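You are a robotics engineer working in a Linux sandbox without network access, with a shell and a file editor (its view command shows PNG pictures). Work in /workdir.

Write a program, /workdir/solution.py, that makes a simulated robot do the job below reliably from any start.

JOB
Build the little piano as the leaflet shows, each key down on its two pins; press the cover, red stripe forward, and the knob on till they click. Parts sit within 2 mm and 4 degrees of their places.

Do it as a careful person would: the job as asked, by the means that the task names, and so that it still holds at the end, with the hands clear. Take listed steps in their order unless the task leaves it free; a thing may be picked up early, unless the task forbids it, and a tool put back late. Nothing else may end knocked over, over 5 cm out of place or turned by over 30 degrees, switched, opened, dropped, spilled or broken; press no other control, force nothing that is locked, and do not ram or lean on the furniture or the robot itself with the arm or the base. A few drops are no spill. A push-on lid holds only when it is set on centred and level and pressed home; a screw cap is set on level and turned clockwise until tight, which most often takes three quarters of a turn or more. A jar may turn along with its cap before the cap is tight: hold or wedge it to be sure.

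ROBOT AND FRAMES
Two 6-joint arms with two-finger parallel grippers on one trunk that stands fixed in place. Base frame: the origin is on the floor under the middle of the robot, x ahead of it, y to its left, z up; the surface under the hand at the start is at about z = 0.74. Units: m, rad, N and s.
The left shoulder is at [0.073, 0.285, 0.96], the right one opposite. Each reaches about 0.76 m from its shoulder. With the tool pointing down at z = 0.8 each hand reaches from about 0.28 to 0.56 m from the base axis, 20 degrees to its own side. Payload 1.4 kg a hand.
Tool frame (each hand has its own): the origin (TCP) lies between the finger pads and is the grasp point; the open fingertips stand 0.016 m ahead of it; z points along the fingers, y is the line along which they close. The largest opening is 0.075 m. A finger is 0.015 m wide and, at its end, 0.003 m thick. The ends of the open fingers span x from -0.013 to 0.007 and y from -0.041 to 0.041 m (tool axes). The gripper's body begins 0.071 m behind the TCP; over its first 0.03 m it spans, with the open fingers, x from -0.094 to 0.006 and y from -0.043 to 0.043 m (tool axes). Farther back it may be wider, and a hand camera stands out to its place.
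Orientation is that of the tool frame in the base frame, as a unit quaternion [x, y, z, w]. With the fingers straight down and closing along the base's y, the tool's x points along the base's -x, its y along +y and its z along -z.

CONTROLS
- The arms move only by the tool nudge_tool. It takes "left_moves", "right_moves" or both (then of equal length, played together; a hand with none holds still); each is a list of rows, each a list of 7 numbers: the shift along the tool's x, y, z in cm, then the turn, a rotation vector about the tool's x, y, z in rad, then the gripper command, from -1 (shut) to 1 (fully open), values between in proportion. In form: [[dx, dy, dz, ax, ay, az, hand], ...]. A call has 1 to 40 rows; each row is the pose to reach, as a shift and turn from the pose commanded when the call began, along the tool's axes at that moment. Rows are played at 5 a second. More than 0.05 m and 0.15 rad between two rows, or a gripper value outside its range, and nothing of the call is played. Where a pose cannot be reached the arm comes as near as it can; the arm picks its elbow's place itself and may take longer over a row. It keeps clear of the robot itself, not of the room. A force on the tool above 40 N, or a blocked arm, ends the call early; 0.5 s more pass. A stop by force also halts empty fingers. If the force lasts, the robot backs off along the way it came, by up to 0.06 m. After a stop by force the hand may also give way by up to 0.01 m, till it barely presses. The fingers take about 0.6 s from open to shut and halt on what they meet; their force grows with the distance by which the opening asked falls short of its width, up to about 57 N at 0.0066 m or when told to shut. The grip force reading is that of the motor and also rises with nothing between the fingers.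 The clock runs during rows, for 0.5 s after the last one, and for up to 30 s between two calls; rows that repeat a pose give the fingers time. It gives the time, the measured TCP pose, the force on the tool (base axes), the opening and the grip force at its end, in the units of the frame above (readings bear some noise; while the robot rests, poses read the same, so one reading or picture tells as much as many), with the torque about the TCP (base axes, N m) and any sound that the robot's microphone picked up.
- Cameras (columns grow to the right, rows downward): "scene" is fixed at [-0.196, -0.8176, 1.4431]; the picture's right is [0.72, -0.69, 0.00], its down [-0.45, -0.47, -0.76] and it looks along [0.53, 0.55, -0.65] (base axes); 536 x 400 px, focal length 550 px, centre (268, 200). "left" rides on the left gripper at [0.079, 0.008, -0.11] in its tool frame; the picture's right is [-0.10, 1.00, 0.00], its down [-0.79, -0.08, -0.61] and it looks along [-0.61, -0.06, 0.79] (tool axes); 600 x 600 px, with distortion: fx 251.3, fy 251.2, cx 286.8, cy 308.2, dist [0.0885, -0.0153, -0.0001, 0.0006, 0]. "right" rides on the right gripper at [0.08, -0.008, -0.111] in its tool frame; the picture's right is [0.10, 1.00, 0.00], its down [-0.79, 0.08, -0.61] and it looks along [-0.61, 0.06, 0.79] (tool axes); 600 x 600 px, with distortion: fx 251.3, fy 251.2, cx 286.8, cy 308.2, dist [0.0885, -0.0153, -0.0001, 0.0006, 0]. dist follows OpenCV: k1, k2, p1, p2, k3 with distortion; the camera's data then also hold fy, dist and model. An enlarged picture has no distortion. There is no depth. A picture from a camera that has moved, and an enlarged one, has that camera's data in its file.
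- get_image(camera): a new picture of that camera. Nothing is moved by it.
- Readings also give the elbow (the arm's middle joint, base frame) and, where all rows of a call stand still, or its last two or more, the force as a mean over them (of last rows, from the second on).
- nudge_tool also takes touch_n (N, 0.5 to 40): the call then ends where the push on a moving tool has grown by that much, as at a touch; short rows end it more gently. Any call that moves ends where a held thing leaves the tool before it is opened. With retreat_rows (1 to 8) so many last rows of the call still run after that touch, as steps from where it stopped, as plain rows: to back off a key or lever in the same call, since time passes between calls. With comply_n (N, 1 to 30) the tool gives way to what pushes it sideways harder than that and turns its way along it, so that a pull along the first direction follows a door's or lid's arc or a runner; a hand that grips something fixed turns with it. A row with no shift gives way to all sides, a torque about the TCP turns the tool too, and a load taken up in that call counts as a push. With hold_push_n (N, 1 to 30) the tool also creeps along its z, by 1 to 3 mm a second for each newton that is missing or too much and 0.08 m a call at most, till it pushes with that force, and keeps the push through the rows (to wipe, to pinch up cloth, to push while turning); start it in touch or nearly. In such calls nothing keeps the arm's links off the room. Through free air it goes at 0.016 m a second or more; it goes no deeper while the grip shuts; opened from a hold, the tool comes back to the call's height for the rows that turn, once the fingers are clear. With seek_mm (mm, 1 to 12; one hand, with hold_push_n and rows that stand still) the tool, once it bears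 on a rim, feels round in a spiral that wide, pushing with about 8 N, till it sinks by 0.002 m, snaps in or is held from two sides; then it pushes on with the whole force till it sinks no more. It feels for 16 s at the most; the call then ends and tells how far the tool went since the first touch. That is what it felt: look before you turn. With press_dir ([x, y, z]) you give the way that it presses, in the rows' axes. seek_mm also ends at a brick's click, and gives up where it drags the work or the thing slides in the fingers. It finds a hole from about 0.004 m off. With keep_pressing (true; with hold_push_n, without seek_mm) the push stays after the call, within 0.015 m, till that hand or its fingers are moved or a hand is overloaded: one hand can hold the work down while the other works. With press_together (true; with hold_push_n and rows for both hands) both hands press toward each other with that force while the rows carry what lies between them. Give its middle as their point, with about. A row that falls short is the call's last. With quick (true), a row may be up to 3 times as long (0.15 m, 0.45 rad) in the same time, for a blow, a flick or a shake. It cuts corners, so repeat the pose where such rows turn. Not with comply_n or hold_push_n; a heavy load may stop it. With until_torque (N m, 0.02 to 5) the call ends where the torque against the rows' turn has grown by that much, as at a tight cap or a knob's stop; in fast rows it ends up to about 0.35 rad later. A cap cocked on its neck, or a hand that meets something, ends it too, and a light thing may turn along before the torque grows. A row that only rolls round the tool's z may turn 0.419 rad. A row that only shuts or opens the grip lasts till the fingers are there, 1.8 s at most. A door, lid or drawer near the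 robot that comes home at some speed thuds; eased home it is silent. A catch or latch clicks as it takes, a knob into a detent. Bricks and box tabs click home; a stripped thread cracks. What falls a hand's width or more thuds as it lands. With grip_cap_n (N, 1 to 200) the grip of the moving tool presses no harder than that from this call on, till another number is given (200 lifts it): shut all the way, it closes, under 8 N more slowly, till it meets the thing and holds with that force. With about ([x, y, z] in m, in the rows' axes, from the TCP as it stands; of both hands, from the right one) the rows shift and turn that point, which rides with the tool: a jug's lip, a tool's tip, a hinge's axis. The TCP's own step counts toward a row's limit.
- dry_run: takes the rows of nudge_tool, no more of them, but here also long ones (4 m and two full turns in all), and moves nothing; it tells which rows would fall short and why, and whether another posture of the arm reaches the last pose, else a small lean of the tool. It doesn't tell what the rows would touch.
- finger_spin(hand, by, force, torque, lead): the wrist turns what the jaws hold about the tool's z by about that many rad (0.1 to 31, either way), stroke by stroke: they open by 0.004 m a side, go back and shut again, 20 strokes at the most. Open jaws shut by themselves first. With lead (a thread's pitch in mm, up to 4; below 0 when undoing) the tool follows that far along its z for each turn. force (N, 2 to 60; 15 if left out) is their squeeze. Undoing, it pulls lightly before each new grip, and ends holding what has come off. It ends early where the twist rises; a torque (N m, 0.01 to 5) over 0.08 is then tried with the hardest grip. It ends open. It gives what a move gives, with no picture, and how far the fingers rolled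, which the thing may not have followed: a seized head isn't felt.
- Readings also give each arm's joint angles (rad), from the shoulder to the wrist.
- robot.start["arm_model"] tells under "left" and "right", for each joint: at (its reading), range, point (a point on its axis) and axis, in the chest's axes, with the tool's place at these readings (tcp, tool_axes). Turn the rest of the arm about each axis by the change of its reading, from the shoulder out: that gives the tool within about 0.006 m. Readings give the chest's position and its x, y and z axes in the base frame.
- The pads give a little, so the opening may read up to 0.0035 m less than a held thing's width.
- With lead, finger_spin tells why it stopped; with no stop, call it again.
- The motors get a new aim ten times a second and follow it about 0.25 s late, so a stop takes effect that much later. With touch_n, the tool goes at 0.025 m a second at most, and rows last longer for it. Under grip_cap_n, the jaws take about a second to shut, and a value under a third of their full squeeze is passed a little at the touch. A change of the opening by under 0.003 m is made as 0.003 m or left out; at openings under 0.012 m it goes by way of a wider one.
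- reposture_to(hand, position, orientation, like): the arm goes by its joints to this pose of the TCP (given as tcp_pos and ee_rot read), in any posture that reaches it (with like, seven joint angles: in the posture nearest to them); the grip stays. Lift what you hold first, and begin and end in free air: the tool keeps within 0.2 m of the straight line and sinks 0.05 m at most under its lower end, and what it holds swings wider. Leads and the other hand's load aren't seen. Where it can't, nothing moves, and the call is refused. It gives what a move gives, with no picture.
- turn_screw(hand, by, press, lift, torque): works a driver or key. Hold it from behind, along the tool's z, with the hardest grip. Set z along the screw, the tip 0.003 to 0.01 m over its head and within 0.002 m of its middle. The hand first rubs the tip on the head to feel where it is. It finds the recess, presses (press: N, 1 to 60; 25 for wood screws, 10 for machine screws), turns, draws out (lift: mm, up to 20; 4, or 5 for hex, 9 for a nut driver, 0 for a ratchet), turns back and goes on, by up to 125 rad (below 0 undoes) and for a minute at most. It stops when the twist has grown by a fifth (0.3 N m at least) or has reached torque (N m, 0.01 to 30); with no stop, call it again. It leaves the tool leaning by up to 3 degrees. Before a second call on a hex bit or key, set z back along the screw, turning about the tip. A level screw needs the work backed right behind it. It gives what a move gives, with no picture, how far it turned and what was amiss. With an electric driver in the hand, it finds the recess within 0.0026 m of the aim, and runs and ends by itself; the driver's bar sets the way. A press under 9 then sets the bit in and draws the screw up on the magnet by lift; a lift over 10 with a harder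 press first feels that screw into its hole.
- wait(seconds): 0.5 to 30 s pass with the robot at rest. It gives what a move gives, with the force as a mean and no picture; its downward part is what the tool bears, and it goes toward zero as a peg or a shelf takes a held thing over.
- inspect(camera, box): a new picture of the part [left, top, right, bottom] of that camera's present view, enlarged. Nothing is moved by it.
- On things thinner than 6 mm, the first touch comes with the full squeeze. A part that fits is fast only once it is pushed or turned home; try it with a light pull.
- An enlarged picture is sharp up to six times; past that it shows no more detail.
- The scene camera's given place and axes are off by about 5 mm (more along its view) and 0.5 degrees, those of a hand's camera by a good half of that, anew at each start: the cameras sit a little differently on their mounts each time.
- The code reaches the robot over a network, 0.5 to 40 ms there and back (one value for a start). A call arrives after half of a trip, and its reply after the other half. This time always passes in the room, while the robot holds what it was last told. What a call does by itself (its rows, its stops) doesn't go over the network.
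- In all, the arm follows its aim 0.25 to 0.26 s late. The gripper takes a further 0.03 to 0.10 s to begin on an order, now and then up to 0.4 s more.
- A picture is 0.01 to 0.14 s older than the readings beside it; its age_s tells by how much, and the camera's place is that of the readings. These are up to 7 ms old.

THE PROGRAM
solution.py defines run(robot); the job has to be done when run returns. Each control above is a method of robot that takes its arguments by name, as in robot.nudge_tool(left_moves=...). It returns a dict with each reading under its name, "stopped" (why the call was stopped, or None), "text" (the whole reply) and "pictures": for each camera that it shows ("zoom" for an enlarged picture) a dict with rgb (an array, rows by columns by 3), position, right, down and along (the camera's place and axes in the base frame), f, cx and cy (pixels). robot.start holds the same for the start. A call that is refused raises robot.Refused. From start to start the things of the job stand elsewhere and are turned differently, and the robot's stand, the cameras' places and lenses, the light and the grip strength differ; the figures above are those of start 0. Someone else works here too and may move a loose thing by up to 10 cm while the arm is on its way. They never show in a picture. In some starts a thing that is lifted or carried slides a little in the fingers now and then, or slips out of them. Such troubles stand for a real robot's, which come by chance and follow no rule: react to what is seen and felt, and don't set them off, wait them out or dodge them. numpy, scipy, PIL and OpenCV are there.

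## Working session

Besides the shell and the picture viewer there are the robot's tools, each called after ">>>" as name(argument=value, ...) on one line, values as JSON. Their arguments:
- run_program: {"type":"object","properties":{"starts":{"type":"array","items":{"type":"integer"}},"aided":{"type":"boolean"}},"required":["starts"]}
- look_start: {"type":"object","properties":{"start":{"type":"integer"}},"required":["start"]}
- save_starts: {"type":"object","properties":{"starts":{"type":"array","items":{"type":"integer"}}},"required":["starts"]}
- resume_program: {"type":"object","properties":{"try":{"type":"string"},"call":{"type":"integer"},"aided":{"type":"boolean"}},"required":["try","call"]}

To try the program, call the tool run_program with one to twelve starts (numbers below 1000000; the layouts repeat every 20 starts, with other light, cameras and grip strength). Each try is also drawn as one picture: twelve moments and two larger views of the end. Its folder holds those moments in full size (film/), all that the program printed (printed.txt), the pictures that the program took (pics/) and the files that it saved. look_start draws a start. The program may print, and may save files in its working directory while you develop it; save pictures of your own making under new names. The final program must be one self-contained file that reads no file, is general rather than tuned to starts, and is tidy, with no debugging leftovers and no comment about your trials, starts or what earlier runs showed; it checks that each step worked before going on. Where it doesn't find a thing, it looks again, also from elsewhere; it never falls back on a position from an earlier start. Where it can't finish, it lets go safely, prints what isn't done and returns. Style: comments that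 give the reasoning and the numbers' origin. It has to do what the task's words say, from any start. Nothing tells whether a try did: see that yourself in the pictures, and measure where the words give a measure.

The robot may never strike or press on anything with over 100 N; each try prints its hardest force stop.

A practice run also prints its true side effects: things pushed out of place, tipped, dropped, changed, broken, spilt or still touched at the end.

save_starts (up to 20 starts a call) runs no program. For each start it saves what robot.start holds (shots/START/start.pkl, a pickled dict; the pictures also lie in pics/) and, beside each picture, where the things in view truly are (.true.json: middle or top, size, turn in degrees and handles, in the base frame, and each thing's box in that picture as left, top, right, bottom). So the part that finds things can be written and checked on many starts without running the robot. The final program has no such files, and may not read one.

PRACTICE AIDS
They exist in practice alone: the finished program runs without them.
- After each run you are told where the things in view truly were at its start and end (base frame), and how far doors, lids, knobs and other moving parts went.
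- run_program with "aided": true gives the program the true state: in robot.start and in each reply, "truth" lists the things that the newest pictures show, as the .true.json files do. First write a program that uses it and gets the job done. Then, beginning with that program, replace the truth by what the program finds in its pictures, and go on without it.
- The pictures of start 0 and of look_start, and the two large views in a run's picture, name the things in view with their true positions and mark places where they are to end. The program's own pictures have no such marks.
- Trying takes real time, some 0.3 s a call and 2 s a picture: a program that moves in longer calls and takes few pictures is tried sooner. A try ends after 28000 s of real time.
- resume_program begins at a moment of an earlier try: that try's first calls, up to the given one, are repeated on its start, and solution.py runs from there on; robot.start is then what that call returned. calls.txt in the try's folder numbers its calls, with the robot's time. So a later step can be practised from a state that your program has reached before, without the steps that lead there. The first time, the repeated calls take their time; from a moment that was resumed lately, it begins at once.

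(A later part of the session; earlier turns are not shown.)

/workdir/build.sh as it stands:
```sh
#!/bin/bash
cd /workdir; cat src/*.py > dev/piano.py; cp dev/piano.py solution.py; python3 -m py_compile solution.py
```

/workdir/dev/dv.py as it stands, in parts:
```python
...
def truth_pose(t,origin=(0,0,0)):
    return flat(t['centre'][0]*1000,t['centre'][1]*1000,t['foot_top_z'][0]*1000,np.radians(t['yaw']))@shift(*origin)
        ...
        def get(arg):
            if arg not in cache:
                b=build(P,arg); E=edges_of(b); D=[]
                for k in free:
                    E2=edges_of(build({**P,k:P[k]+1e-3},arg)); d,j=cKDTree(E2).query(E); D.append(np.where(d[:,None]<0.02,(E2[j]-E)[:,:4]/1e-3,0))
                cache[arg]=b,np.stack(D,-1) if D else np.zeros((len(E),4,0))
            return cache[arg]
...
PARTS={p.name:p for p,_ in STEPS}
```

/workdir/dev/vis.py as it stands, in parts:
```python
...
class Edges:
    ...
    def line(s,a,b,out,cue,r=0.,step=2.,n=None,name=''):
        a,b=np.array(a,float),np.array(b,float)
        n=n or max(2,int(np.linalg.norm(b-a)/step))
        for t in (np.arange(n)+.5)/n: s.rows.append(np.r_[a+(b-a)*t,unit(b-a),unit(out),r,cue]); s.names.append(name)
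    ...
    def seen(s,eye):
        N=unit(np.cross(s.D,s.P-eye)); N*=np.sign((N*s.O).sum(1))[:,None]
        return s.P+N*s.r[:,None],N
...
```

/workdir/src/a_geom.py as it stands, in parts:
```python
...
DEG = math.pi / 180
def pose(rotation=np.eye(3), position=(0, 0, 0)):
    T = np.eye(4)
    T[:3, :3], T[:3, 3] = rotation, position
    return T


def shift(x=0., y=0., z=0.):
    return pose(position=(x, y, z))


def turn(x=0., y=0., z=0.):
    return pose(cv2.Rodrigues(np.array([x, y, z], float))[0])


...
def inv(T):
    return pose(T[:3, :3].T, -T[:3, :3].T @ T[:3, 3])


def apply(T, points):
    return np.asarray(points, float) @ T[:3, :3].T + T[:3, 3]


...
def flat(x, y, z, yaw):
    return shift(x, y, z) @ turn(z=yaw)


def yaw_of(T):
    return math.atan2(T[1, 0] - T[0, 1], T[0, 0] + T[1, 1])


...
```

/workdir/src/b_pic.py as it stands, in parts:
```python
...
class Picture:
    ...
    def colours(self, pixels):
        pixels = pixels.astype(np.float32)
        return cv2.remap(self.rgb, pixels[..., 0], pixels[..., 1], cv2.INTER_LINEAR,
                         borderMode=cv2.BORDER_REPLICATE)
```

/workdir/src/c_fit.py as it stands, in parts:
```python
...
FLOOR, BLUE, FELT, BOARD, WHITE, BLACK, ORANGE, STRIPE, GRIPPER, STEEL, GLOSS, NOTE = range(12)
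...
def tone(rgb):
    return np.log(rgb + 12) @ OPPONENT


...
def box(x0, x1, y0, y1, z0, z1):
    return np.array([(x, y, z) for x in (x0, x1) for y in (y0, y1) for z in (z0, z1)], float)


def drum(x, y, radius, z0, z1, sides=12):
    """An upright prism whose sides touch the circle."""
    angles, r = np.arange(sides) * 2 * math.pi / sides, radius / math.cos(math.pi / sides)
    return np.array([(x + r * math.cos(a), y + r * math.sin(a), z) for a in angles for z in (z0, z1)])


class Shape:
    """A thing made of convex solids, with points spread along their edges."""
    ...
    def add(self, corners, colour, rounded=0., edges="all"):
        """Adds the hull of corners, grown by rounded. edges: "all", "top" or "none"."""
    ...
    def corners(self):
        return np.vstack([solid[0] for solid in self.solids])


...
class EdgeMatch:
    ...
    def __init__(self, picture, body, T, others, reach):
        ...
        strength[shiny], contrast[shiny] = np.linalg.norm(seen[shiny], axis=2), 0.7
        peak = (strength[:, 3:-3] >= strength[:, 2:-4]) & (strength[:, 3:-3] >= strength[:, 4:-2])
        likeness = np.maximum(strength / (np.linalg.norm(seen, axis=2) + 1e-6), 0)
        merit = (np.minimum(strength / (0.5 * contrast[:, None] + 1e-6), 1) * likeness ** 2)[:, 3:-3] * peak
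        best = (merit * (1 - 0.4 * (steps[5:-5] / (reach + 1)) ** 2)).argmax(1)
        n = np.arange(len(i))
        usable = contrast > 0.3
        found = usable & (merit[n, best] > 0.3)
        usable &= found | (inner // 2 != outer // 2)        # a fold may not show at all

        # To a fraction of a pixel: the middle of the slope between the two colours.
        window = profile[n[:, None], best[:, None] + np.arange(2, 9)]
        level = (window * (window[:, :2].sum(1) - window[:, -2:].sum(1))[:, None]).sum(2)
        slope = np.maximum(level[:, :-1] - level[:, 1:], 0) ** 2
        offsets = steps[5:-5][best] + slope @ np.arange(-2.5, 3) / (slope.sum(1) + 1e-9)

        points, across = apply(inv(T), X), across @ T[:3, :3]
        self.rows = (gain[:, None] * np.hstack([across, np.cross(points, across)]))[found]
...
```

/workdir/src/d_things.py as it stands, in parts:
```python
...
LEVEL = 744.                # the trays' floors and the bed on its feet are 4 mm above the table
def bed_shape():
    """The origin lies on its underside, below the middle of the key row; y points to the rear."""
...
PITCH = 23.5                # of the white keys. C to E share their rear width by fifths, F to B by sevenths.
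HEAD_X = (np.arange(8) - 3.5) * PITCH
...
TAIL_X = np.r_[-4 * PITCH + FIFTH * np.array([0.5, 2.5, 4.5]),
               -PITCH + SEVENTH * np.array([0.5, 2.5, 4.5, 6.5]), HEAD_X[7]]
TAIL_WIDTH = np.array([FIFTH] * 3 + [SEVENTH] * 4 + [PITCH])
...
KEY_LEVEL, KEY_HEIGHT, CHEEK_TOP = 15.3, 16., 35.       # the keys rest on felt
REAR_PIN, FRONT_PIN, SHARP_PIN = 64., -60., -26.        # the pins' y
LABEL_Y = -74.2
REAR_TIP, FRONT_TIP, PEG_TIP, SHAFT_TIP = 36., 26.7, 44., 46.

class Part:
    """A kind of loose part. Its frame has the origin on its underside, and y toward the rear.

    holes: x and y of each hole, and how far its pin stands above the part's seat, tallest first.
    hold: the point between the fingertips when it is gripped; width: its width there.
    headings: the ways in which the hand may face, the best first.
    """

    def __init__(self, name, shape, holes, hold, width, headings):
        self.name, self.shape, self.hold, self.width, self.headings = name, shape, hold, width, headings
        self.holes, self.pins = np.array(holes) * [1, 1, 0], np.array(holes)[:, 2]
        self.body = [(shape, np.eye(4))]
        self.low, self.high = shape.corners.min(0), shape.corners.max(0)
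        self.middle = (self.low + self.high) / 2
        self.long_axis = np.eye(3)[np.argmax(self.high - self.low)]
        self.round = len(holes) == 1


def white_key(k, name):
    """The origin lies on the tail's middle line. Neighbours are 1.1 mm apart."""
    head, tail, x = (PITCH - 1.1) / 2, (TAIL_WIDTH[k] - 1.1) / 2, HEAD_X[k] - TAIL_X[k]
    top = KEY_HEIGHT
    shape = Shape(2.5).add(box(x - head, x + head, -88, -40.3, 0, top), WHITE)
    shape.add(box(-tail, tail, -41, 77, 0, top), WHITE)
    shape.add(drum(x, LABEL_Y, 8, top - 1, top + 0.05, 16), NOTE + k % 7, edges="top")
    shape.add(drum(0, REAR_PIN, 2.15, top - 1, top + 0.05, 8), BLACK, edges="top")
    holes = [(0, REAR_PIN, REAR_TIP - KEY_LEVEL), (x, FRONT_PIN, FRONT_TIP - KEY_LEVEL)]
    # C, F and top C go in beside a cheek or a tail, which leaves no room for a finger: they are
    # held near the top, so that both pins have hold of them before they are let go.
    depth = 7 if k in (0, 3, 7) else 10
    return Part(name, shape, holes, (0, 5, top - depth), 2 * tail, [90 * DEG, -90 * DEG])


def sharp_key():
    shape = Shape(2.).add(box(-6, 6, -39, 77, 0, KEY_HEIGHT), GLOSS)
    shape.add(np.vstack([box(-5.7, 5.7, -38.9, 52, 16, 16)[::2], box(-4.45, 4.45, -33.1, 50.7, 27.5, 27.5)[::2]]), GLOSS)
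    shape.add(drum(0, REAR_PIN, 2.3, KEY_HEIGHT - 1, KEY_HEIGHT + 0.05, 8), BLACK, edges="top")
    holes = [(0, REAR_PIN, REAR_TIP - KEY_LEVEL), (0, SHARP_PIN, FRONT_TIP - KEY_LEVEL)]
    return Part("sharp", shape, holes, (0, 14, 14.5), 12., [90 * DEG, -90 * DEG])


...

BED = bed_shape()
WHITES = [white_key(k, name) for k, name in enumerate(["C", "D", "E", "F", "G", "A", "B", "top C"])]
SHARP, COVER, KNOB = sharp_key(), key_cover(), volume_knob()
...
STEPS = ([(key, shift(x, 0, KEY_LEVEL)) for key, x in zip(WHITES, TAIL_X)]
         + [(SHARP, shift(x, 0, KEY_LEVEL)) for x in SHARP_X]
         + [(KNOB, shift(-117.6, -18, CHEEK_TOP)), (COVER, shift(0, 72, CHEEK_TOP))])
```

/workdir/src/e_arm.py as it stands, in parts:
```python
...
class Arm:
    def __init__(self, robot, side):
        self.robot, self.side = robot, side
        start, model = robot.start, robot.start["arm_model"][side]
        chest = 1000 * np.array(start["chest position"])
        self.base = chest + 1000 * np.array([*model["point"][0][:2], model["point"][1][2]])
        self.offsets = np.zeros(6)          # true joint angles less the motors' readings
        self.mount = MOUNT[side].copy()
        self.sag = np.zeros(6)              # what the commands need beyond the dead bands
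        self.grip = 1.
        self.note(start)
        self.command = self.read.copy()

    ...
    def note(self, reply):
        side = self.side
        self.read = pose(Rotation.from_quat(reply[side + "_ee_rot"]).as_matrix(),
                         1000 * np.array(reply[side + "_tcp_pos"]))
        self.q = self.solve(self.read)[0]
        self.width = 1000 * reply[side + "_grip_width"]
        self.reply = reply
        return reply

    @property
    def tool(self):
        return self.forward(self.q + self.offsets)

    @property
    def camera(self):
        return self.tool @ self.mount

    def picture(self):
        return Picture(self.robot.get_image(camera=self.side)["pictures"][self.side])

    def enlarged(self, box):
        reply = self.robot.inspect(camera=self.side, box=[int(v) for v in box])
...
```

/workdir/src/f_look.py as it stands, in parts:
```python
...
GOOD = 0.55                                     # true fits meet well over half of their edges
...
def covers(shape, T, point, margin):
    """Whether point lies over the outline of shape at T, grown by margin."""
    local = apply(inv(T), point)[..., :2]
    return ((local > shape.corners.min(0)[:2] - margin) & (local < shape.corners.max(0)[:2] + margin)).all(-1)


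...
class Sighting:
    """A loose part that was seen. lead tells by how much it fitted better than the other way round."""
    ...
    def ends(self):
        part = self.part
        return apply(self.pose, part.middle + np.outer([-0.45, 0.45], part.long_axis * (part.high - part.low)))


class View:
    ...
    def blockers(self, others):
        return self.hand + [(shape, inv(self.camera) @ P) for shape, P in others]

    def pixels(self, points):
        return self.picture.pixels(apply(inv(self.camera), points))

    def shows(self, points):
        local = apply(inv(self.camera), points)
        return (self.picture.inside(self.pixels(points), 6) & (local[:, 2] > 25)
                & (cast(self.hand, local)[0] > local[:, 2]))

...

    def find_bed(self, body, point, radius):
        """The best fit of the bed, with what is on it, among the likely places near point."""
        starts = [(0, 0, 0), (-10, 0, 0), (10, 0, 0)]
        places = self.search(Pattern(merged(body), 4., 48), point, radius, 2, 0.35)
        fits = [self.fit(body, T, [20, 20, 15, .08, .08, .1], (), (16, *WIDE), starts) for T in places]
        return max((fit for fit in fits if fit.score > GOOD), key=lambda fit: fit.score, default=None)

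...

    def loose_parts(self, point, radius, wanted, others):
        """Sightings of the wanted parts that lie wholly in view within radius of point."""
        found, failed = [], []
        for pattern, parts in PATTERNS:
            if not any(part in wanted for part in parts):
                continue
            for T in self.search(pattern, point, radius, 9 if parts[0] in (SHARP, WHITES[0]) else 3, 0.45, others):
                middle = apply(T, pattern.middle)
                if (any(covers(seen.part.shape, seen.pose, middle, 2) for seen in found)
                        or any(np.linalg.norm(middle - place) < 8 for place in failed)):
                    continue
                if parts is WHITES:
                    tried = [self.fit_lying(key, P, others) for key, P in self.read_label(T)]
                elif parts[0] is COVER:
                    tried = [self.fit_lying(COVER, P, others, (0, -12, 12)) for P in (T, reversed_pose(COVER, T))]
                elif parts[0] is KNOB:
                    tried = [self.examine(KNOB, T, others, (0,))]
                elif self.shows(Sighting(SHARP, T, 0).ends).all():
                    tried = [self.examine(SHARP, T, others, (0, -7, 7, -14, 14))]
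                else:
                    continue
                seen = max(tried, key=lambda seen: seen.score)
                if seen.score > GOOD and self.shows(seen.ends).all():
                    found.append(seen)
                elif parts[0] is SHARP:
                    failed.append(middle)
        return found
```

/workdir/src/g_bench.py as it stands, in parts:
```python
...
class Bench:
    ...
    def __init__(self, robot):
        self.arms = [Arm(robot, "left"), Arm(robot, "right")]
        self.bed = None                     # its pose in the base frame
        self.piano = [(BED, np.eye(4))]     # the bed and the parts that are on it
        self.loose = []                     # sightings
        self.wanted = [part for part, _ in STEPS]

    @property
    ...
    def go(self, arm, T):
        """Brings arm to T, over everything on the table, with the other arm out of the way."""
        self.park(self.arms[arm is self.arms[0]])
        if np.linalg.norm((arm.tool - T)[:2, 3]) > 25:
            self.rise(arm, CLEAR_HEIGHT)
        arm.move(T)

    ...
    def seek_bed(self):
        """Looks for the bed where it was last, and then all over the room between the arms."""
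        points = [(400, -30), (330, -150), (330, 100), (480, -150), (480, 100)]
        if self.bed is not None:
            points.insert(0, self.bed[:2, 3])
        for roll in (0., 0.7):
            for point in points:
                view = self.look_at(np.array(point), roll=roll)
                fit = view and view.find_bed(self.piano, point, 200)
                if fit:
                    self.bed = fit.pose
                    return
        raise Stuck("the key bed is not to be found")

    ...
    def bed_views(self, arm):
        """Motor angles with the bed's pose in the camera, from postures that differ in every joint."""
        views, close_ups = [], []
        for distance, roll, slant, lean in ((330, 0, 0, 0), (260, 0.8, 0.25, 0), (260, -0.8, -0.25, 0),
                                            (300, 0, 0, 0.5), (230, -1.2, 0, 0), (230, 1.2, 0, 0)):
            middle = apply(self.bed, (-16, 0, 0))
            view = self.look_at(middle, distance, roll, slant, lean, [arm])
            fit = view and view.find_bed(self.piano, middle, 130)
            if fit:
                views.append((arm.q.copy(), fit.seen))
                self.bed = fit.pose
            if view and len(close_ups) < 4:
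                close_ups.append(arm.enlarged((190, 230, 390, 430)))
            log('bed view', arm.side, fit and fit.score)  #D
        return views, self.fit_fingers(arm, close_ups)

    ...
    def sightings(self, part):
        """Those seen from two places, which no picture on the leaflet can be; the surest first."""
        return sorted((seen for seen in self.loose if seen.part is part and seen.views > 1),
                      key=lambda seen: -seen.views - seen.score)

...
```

View /workdir/view/a.png

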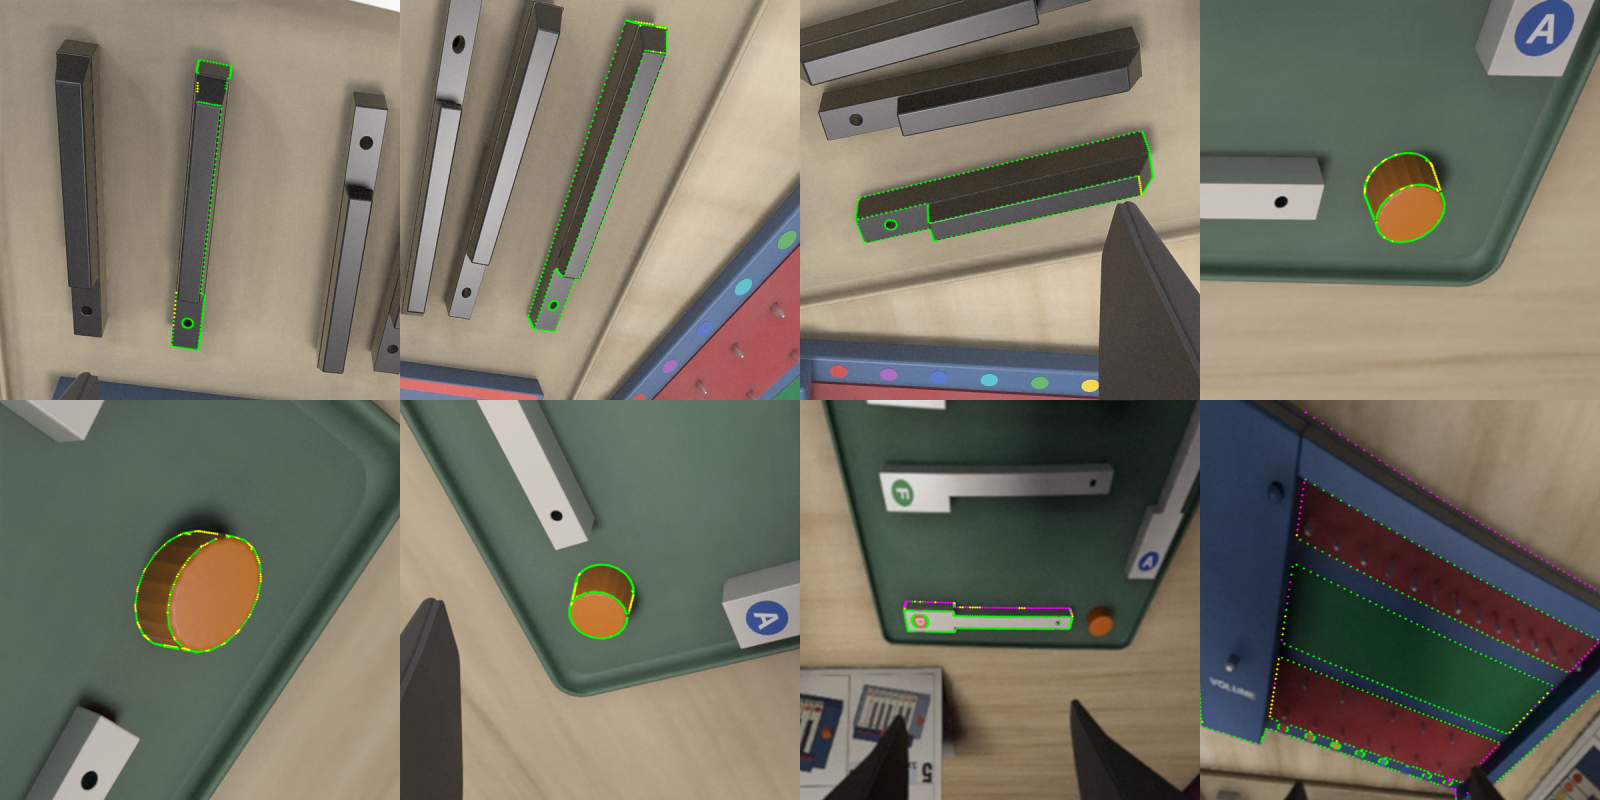

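```bash
cd /workdir; python3 - <<'E'
s=open('src/d_things.py').read()
a=s.index("class Part:")
s=s[:a]+'''class Part:
    """A kind of loose part. Its frame has the origin on its underside, and y toward the rear.

    holes: x and y of each hole, and how far its pin stands above the part's seat.
    hold: the point between the fingertips when it is gripped; width: its width there.
    beside: the top of what lies under the fingers at its seat, in the bed's frame.
    """

    def __init__(self, name, shape, holes, hold, width, beside):
        self.name, self.shape, self.hold, self.width, self.beside = name, shape, np.array(hold, float), width, beside
        self.holes, self.pins = np.array(holes) * [1, 1, 0], np.array(holes)[:, 2]
        self.body = [(shape, np.eye(4))]
        self.low, self.high = shape.corners.min(0), shape.corners.max(0)
        self.middle, self.size = (self.low + self.high) / 2, self.high - self.low
        self.round = len(holes) == 1
        self.long_axis = np.eye(3)[0 if self.size[0] > 100 else 1]
        self.outline = np.array([(x, y, 0) for x in np.linspace(self.low[0], self.high[0], 2 + int(self.size[0] / 15))
                                 for y in np.linspace(self.low[1], self.high[1], 2 + int(self.size[1] / 15))])


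def white_key(k, name):
    """The origin lies on the tail's middle line. Neighbours are 1.1 mm apart."""
    head, tail, x = (PITCH - 1.1) / 2, (TAIL_WIDTH[k] - 1.1) / 2, HEAD_X[k] - TAIL_X[k]
    top = KEY_HEIGHT
    shape = Shape(2.5).add(box(x - head, x + head, -88, -40.3, 0, top), WHITE)
    shape.add(box(-tail, tail, -41, 77, 0, top), WHITE)
    shape.add(drum(x, LABEL_Y, 8, top - 1, top + 0.05, 16), NOTE + k % 7, edges="top")
    shape.add(drum(0, REAR_PIN, 2.15, top - 1, top + 0.05, 8), BLACK, edges="top")
    holes = [(0, REAR_PIN, REAR_TIP - KEY_LEVEL), (x, FRONT_PIN, FRONT_TIP - KEY_LEVEL)]
    # C, F and top C go in beside a cheek or a tail, which leaves no room for a finger: they are
    # held near the top, so that the pins have hold of them before they are let go.
    beside = {0: CHEEK_TOP, 3: KEY_LEVEL + top, 7: CHEEK_TOP}.get(k, KEY_LEVEL)
    return Part(name, shape, holes, (0, 5, 9.5 if beside > KEY_LEVEL else 5), 2 * tail, beside)


def sharp_key():
    cap = np.vstack([box(-5.5, 5.5, -38.9, 47, 16, 16)[::2], box(-4.4, 4.4, -33, 47, 27.5, 27.5)[::2]])
    shape = Shape(2.).add(box(-6, 6, -39, 77, 0, KEY_HEIGHT), GLOSS).add(cap, GLOSS)
    shape.add(drum(0, REAR_PIN, 2.3, KEY_HEIGHT - 1, KEY_HEIGHT + 0.05, 20), BLACK, edges="top")
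    holes = [(0, REAR_PIN, REAR_TIP - KEY_LEVEL), (0, SHARP_PIN, FRONT_TIP - KEY_LEVEL)]
    return Part("sharp", shape, holes, (0, 14, 10), 12., KEY_LEVEL + KEY_HEIGHT)


def key_cover():
    shape = Shape(3.).add(box(-108.5, 108.5, -19.7, 19.7, 0, 20.3), BLUE)
    shape.add(box(-104.8, 104.8, -19.3, -13.3, 19, 20.35), STRIPE, edges="top")
    holes = [(x, 0, PEG_TIP - CHEEK_TOP) for x in (-101.5, 101.5)]
    return Part("cover", shape, holes, (0, 0, 10), 40., KEY_LEVEL + 27.5)


def volume_knob():
    rings = np.vstack([drum(0, 0, 11.9, 0, 0, 20)[::2], drum(0, 0, 11.4, 18, 18, 20)[::2]])
    return Part("knob", Shape(1.5).add(rings, ORANGE), [(0, 0, SHAFT_TIP - CHEEK_TOP)], (0, 0, 6), 23.5, CHEEK_TOP)


'''+s[s.index("BED = bed_shape()"):]
open('src/d_things.py','w').write(s)
s=open('src/c_fit.py').read()
s=s.replace("""        usable &= found | (inner // 2 != outer // 2)        # a fold may not show at all
""","""        # A fold may not show at all, nor a white key's shaded side against a tray.
        usable &= found | ((inner // 2 != outer // 2) & (inner != 2 * WHITE + 1))
""")
open('src/c_fit.py','w').write(s)
s=open('src/f_look.py').read()
s=s.replace("""        part = self.part
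        return apply(self.pose, part.middle + np.outer([-0.45, 0.45], part.long_axis * (part.high - part.low)))
""","""        return apply(self.pose, self.part.middle + np.outer([-0.45, 0.45], self.part.long_axis * self.part.size))
""")
s=s.replace("""        return self.hand + [(shape, inv(self.camera) @ P) for shape, P in others]
""","""        return self.hand + [(shape, inv(self.camera) @ P) for shape, P in others]
""")
s=s.replace("""    def find_bed(self, body, point, radius):""","""    def find_bed(self, body, point, radius, others=()):""").replace("point, radius, 2, 0.35)","point, radius, 2, 0.35, others)").replace("[20, 20, 15, .08, .08, .1], (), (16","[20, 20, 15, .08, .08, .1], others, (16")
s=s.replace("""    def loose_parts(self""",'''    def is_bare(self, part, T):
        """Whether plain floor lies under part at T and 10 mm around it; None if that is not in view."""
        grid = np.meshgrid(*[np.arange(low - 10, high + 11, 2.) for low, high in zip(part.low[:2], part.high[:2])], [0])
        points = apply(T, np.stack(grid, -1)[:, :, 0])
        if not self.shows(points[::3, ::3].reshape(-1, 3)).all():
            return None
        look = cv2.GaussianBlur(tone(self.picture.colours(self.pixels(points))), (0, 0), 1.)
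        steps = [np.linalg.norm(d, axis=2).max() for d in (look[2:] - look[:-2], look[:, 2:] - look[:, :-2])]
        return max(steps) < 0.12            # a rim gives 0.2 or more; grain and soft shadows give less

    def loose_parts(self''')
s=s.replace("""                if seen.score > GOOD and self.shows(seen.ends).all():
                    found.append(seen)
""","""                if seen.score > GOOD and self.shows(seen.ends).all():
                    if not any(covers(other.part.shape, other.pose, seen.middle, 2) for other in found):
                        found.append(seen)
""")
open('src/f_look.py','w').write(s)
s=open('src/g_bench.py').read()
s=s.replace("""        self.wanted = [part for part, _ in STEPS]
""","""        self.far = math.inf                 # x beyond which the leaflet may stand
        self.held = []                      # the part in a hand, as a function of nothing
""").replace("""        self.held = []                      # the part in a hand, as a function of nothing
""","")
s=s.replace("fit = view and view.find_bed(self.piano, point, 200)","fit = view and view.find_bed(self.piano, point, 200, view.arm.load)")
open('src/g_bench.py','w').write(s)
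s=open('src/e_arm.py').read()
s=s.replace("""        self.grip = 1.
""","""        self.grip = 1.
        self.part = self.grasp = None       # what it holds, and the tool's pose in that part's frame
""")
s=s.replace("""    def picture(self):""","""    @property
    def load(self):
        return [(self.part.shape, self.tool @ inv(self.grasp))] if self.part else []

    def picture(self):""")
open('src/e_arm.py','w').write(s)
E
cat > src/h_plan.py <<'E'
# ----------------------------------------------------------------------------------------
# Choosing grasps, and a place for the bed
# ----------------------------------------------------------------------------------------

FINGERTIP = 16.
HOVER = 55.                 # from this far above a grasp the camera sees the whole part
PITCHES = np.array([0, 10, -10, 20, -20, 28]) * DEG
SLANTS = np.array([0, 6, -6, 11, -11, 16, -16]) * DEG
REGRASP_COST = 4.
# Corners of the hand's bulk in the tool frame: fingers' backs, body and camera.
BULK = np.array([(x, side * y, z) for x, y, z in ((-60, 50, -60), (6, 50, -60), (-94, 43, -71), (105, 30, -100))
                 for side in (-1, 1)])


def grasp_pose(hold, heading, pitch, slant=0.):
    """The tool's pose with its fingertips at hold. Pitch leans it along heading, slant across."""
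    return flat(*hold, heading) @ turn(x=slant) @ turn(y=math.pi - pitch) @ shift(z=-FINGERTIP)


def grasp_on(part, backward, pitch, slant=0.):
    """The fingers close across the part, and the camera rides over one end of it.

    A key is put in with the camera over its front. The cover is held off its middle, which
    brings its near end into the picture.
    """
    heading = math.atan2(part.long_axis[1], part.long_axis[0]) + math.pi * backward
    hold = part.hold - (18 * part.long_axis * (-1) ** backward if part is COVER else 0)
    return grasp_pose(hold, heading, pitch, slant)


class Way:
    """A way to pick a part up."""

    def __init__(self, cost, arm, seen, backward, pitch, slant, spin):
        self.cost, self.arm, self.seen, self.spin = cost, arm, seen, spin
        self.grasp = grasp_on(seen.part, backward, pitch)
        self.approach = grasp_on(seen.part, backward, pitch, slant)
        self.kind = arm, backward, pitch
        self.note = '%s back%d pitch%d slant%d cost%.1f' % (arm.side, backward, round(pitch / DEG), round(slant / DEG), cost)  #D

    @property
    def pick(self):
        """The tool's pose. The knob has no front, so its own turn is left out."""
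        T = self.seen.pose
        return (flat(*T[:3, 3], self.spin) if self.seen.part.round else T) @ self.approach


class Planner(Bench):
    def strain(self, arm, T):
        """A cost for working at T and just above it; infinite if that is out of reach."""
        # The leaflet stands behind the farthest things, and leans back by a quarter of its height.
        bulk = apply(T, BULK)
        if (bulk[:, 0] > self.far + 0.25 * (bulk[:, 2] - LEVEL)).any():
            return math.inf
        margin = arm.margin(T)
        if margin > 0.1:
            margin = min(margin, arm.margin(shift(z=HOVER) @ T) + 0.1)
        return max(0., 0.8 - margin) ** 2 * 2 if margin > 0.1 else math.inf

    def ways_to_pick(self, seen, any_end=False):
        part, ways = seen.part, []
        for arm in self.arms:
            if np.linalg.norm((seen.middle - arm.base)[:2]) > 720:
                continue
            bearing = math.atan2(*(seen.middle - arm.base)[1::-1])
            for backward in (0, 1) if any_end or part is COVER else (0,):
                for pitch in PITCHES:
                    options = []
                    for slant in SLANTS:
                        way = Way((pitch / 0.3) ** 2 + (slant / 0.2) ** 2, arm, seen, backward, pitch, slant, bearing - 90 * DEG)
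                        if all(way.cost < other.cost for other in options):
                            way.cost += self.strain(arm, way.pick)
                            options.append(way)
                    ways += [way for way in sorted(options, key=lambda way: way.cost)[:1] if way.cost < math.inf]
        return sorted(ways, key=lambda way: way.cost)

    def best_way(self, ways, target):
        """The cheapest of ways that also reaches target with the part, as (cost, way)."""
        best = math.inf, None
        for way in ways:
            if way.cost >= best[0]:
                break
            cost = way.cost + self.strain(way.arm, target @ way.grasp)
            if cost < best[0]:
                best = cost, way
        return best

    def placeable(self, part, target):
        return any(self.strain(arm, target @ grasp_on(part, backward, pitch)) < math.inf
                   for pitch in PITCHES for arm in self.arms for backward in range(1 + (part is COVER)))

    def crowding(self, bed):
        """How far the bed at this pose would push into the trays, which end 20 mm beyond the parts."""
        points = apply(inv(bed), np.vstack([apply(seen.pose, seen.part.outline) for seen in self.loose if seen.views > 1]))
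        gaps = np.maximum(BED.corners.min(0) - points, points - BED.corners.max(0))[:, :2].max(1)
        return max(0., 22 - gaps.min())

    def bed_costs(self, steps):
        """A function that tells how hard steps would be with the bed at a given pose."""
        spare = {part: self.sightings(part) for part, _ in steps}
        picks = [(part, seat, self.ways_to_pick(spare[part].pop(0))) for part, seat in steps]

        def cost(bed):
            total = 0.
            for part, seat, ways in picks:
                direct = self.best_way(ways, bed @ seat)[0]
                total += direct if direct < math.inf else REGRASP_COST if self.placeable(part, bed @ seat) else 100
            return total
        return cost

    def best_bed_pose(self, cost):
        """Where to put the bed: facing the robot, and no nearer to the table's edge than things lie now."""
        middle = apply(self.bed, BED_MIDDLE)
        edge = min([apply(self.bed, BED.corners)[:, 0].min()]
                   + [apply(seen.pose, seen.part.outline)[:, 0].min() - 25 for seen in self.loose if seen.views > 1])
        options = []
        for yaw in np.arange(-120, -59, 10) * DEG:
            nearest = edge - apply(turn(z=yaw), BED.corners - BED_MIDDLE)[:, 0].min() + 10
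            for x in np.arange(max(nearest, 280), max(nearest, middle[0]) + 20, 30):
                for y in middle[1] + np.array([0, -20, 20, -40, 40]):
                    T = flat(x, y, self.bed[2, 3], yaw) @ shift(*-BED_MIDDLE)
                    effort = 0.1 * self.crowding(T) + 0.003 * np.linalg.norm(middle[:2] - (x, y)) + (yaw + 90 * DEG) ** 2
                    options.append((effort, T))
        best = math.inf, None
        for effort, T in sorted(options, key=lambda option: option[0]):
            if effort < min(best[0], 4):
                best = min(best, (effort + cost(T), T), key=lambda option: option[0])
        return best


E
sed -i 's/^BED = bed_shape()/BED, BED_MIDDLE = bed_shape(), np.array([-16., 0, 0])/' src/d_things.py; sed -i 's/apply(self.bed, (-16, 0, 0))/apply(self.bed, BED_MIDDLE)/' src/g_bench.py; ./build.sh; cd dev; cat > t19.py <<'E'
from dv import *
NM={'sharp key':'sharp','key cover':'cover','volume knob':'knob','top c note key':'top C'}
def layout(s):
    tr=[]
    for c in ('scene','left','right'):
        for t in json.load(open('/workdir/shots/%d/pics/000_%s.true.json'%(s,c)))['things']:
            if not any(t['name']==u['name'] and t['centre']==u['centre'] for u in tr): tr.append(t)
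    P=Planner(type('R',(),dict(start=pickle.load(open('/workdir/shots/%d/start.pkl'%s,'rb')))))
    for t in tr:
        if t['name']=='key bed': P.bed=truth_pose(t,(16,-.6,4))
        elif 'tray' not in t['name']:
            p=PARTS[NM.get(t['name'],t['name'][0].upper())]; P.loose.append(Sighting(p,truth_pose(t)@shift(*-p.middle*[1,1,0]),1)); P.loose[-1].views=2
    P.far=max(max(s.middle[0] for s in P.loose)+45,apply(P.bed,BED_MIDDLE)[0]+180)
    return P
if __name__=='__main__':
  for s in range(20):
    P=layout(s); steps=[st for st in STEPS if P.sightings(st[0])]; t=time.time(); cost=P.bed_costs(steps); c,T=P.best_bed_pose(cost); row=[]
    sp={p:P.sightings(p) for p,_ in steps}
    for p,seat in steps:
        k,w=P.best_way(P.ways_to_pick(sp[p].pop(0)),T@seat)
        if w is None: row.append(p.name+':REGRASP')
        elif k>0.5: row.append('%s:%s p%d s%s %.1f'%(p.name,w.arm.side[0],round(w.kind[2]/DEG),w.note.split()[3][5:],k))
    print(s,'now %.0f best %.1f'%(cost(P.bed),c),(apply(T,BED_MIDDLE)-apply(P.bed,BED_MIDDLE))[:2].round(),round(yaw_of(T)/DEG),'cr%d'%P.crowding(T),' | '.join(row),'%.0fs'%(time.time()-t))
E
python3 t19.py
```

```text
0 now 43 best 3.9 [-50.  40.] -90 cr3 F:l p-10 s0 0.7 | G:r p10 s-6 0.9 | A:l p10 s0 1.1 0s
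1 now 229 best 4.0 [5. 0.] -90 cr0 sharp:REGRASP 0s
2 now 13 best 2.6 [-52.  40.] -90 cr0 A:l p10 s0 1.0 0s
3 now 322 best 11.6 [-95. -20.] -90 cr0 A:REGRASP | sharp:r p10 s0 0.6 | sharp:REGRASP | knob:l p20 s0 1.4 | cover:r p10 s-6 0.7 0s
4 now 36 best 8.5 [-28.  40.] -90 cr0 D:l p0 s-11 1.7 | A:l p10 s-6 1.4 | sharp:r p10 s0 0.6 | cover:r p10 s-16 2.6 0s
5 now 3 best 0.2 [-71. -20.] -90 cr0  0s
6 now 6 best 5.4 [-24. -20.] -90 cr0 sharp:REGRASP | knob:l p10 s-11 1.3 0s
7 now 18 best 1.7 [-110.  -20.] -90 cr0  0s
8 now 8 best 0.2 [-74.   0.] -90 cr0  0s
9 now 2 best 0.7 [-9. 20.] -90 cr0  0s
10 now 238 best 6.5 [-86.  20.] -90 cr0 sharp:REGRASP | cover:r p0 s-6 0.6 0s
11 now 721 best 11.4 [-81.   0.] -90 cr0 D:l p0 s-16 2.4 | G:l p10 s0 1.1 | A:l p20 s-6 2.1 | sharp:r p10 s0 0.8 | cover:r p10 s-11 2.7 0s
12 now 4 best 0.3 [-79. -20.] -90 cr0  0s
13 now 9 best 3.5 [-34.  40.] -90 cr0 G:l p0 s0 1.0 | A:l p10 s0 1.1 0s
14 now 29 best 4.0 [0. 0.] -90 cr0 sharp:REGRASP 0s
15 now 12 best 2.1 [-64.  40.] -90 cr0  0s
16 now 26 best 12.0 [-62.  40.] -90 cr0 D:l p0 s-6 1.3 | E:r p10 s-6 0.9 | F:l p10 s0 1.9 | G:r p20 s-11 2.6 | A:REGRASP 0s
17 now 1400 best 1.1 [-4.  0.] -90 cr0  0s
18 now 35 best 0.2 [-64.   0.] -90 cr0  0s
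19 now 26 best 0.5 [-60.  20.] -90 cr0  0s
```

```bash
cd /workdir; ls; cat build.sh; wc -l src/*; cat src/a_geom.py src/b_pic.py
```

```text
__pycache__
build.sh
dev
pics
runs
shots
solution.py
src
start0
view
#!/bin/bash
cd /workdir; cat src/*.py > dev/piano.py; cp dev/piano.py solution.py; python3 -m py_compile solution.py
   77 src/a_geom.py
   35 src/b_pic.py
  282 src/c_fit.py
  120 src/d_things.py
  199 src/e_arm.py
  164 src/f_look.py
  173 src/g_bench.py
  130 src/h_plan.py
   12 src/z_run.py
 1192 total
import math

import cv2
import numpy as np
from scipy.optimize import least_squares
from scipy.spatial import ConvexHull
from scipy.spatial.transform import Rotation

# ----------------------------------------------------------------------------------------
# Poses: 4 x 4 matrices, millimetres and radians
# ----------------------------------------------------------------------------------------

DEG = math.pi / 180


def pose(rotation=np.eye(3), position=(0, 0, 0)):
    T = np.eye(4)
    T[:3, :3], T[:3, 3] = rotation, position
    return T


def shift(x=0., y=0., z=0.):
    return pose(position=(x, y, z))


def turn(x=0., y=0., z=0.):
    return pose(cv2.Rodrigues(np.array([x, y, z], float))[0])


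def twist(v):
    """The pose for a shift v[:3] and a rotation vector v[3:]."""
    return shift(*v[:3]) @ turn(*v[3:])


def untwist(T):
    return np.r_[T[:3, 3], Rotation.from_matrix(T[:3, :3]).as_rotvec()]


def inv(T):
    return pose(T[:3, :3].T, -T[:3, :3].T @ T[:3, 3])


def apply(T, points):
    return np.asarray(points, float) @ T[:3, :3].T + T[:3, 3]


def unit(v):
    v = np.asarray(v, float)
    return v / np.maximum(np.linalg.norm(v, axis=-1, keepdims=True), 1e-12)


def flat(x, y, z, yaw):
    return shift(x, y, z) @ turn(z=yaw)


def yaw_of(T):
    return math.atan2(T[1, 0] - T[0, 1], T[0, 0] + T[1, 1])


def tilt_of(T):
    return math.acos(min(1., max(-1., T[2, 2])))


def wrap(angle):
    return (angle + math.pi) % (2 * math.pi) - math.pi


def blend(A, B, t):
    return A @ twist(t * untwist(inv(A) @ B))


import time, pickle  #D
KEPT, CLOCK = [], time.time()  #D
np.set_printoptions(precision=1, suppress=True, linewidth=200)  #D
def log(*a): open('log.txt', 'a').write('%4d ' % (time.time() - CLOCK) + ' '.join('%.2f' % x if isinstance(x, float) else str(x) for x in a) + '\n')  #D
def keep(tag, view, pictures, *a): KEPT.append((tag, view.camera, view.arm.mount, view.arm.width, [{**p.__dict__, 'rgb': cv2.imencode('.jpg', p.rgb.astype(np.uint8), [1, 97, cv2.IMWRITE_JPEG_SAMPLING_FACTOR, cv2.IMWRITE_JPEG_SAMPLING_FACTOR_444])[1]} for p in pictures], *a))  #D
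def brief(T): v = untwist(T); return np.r_[v[:3], np.degrees(v[3:])]  #D
# ----------------------------------------------------------------------------------------
# Pictures
# ----------------------------------------------------------------------------------------

class Picture:
    """One picture with its lens. Points are given in the camera's frame."""

    def __init__(self, data):
        self.rgb = np.ascontiguousarray(data["rgb"][..., :3]).astype(np.float32)
        self.size = np.array(self.rgb.shape[1::-1])
        self.focal = np.array([data["f"], data.get("fy", data["f"])])
        self.centre = np.array([data["cx"], data["cy"]]) - 0.5    # pixels count from their middles
        self.dist = data.get("dist")
        self.scale = max(1., data["f"] / 251)       # its enlargement

    def pixels(self, points):
        depth = np.maximum(points[..., 2], 1e-3)
        x, y = np.clip(points[..., 0] / depth, -2, 2), np.clip(points[..., 1] / depth, -2, 2)
        if self.dist is not None:
            k1, k2, p1, p2, k3 = self.dist
            r2 = np.minimum(x * x + y * y, 4)
            k = 1 + r2 * (k1 + r2 * (k2 + r2 * k3))
            x, y = (x * k + 2 * p1 * x * y + p2 * (r2 + 2 * x * x),
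                    y * k + p1 * (r2 + 2 * y * y) + 2 * p2 * x * y)
        return np.stack([x, y], -1) * self.focal + self.centre

    def inside(self, pixels, margin):
        return ((pixels > margin) & (pixels < self.size - 1 - margin)).all(-1)

    def colours(self, pixels):
        pixels = pixels.astype(np.float32)
        return cv2.remap(self.rgb, pixels[..., 0], pixels[..., 1], cv2.INTER_LINEAR,
                         borderMode=cv2.BORDER_REPLICATE)
```

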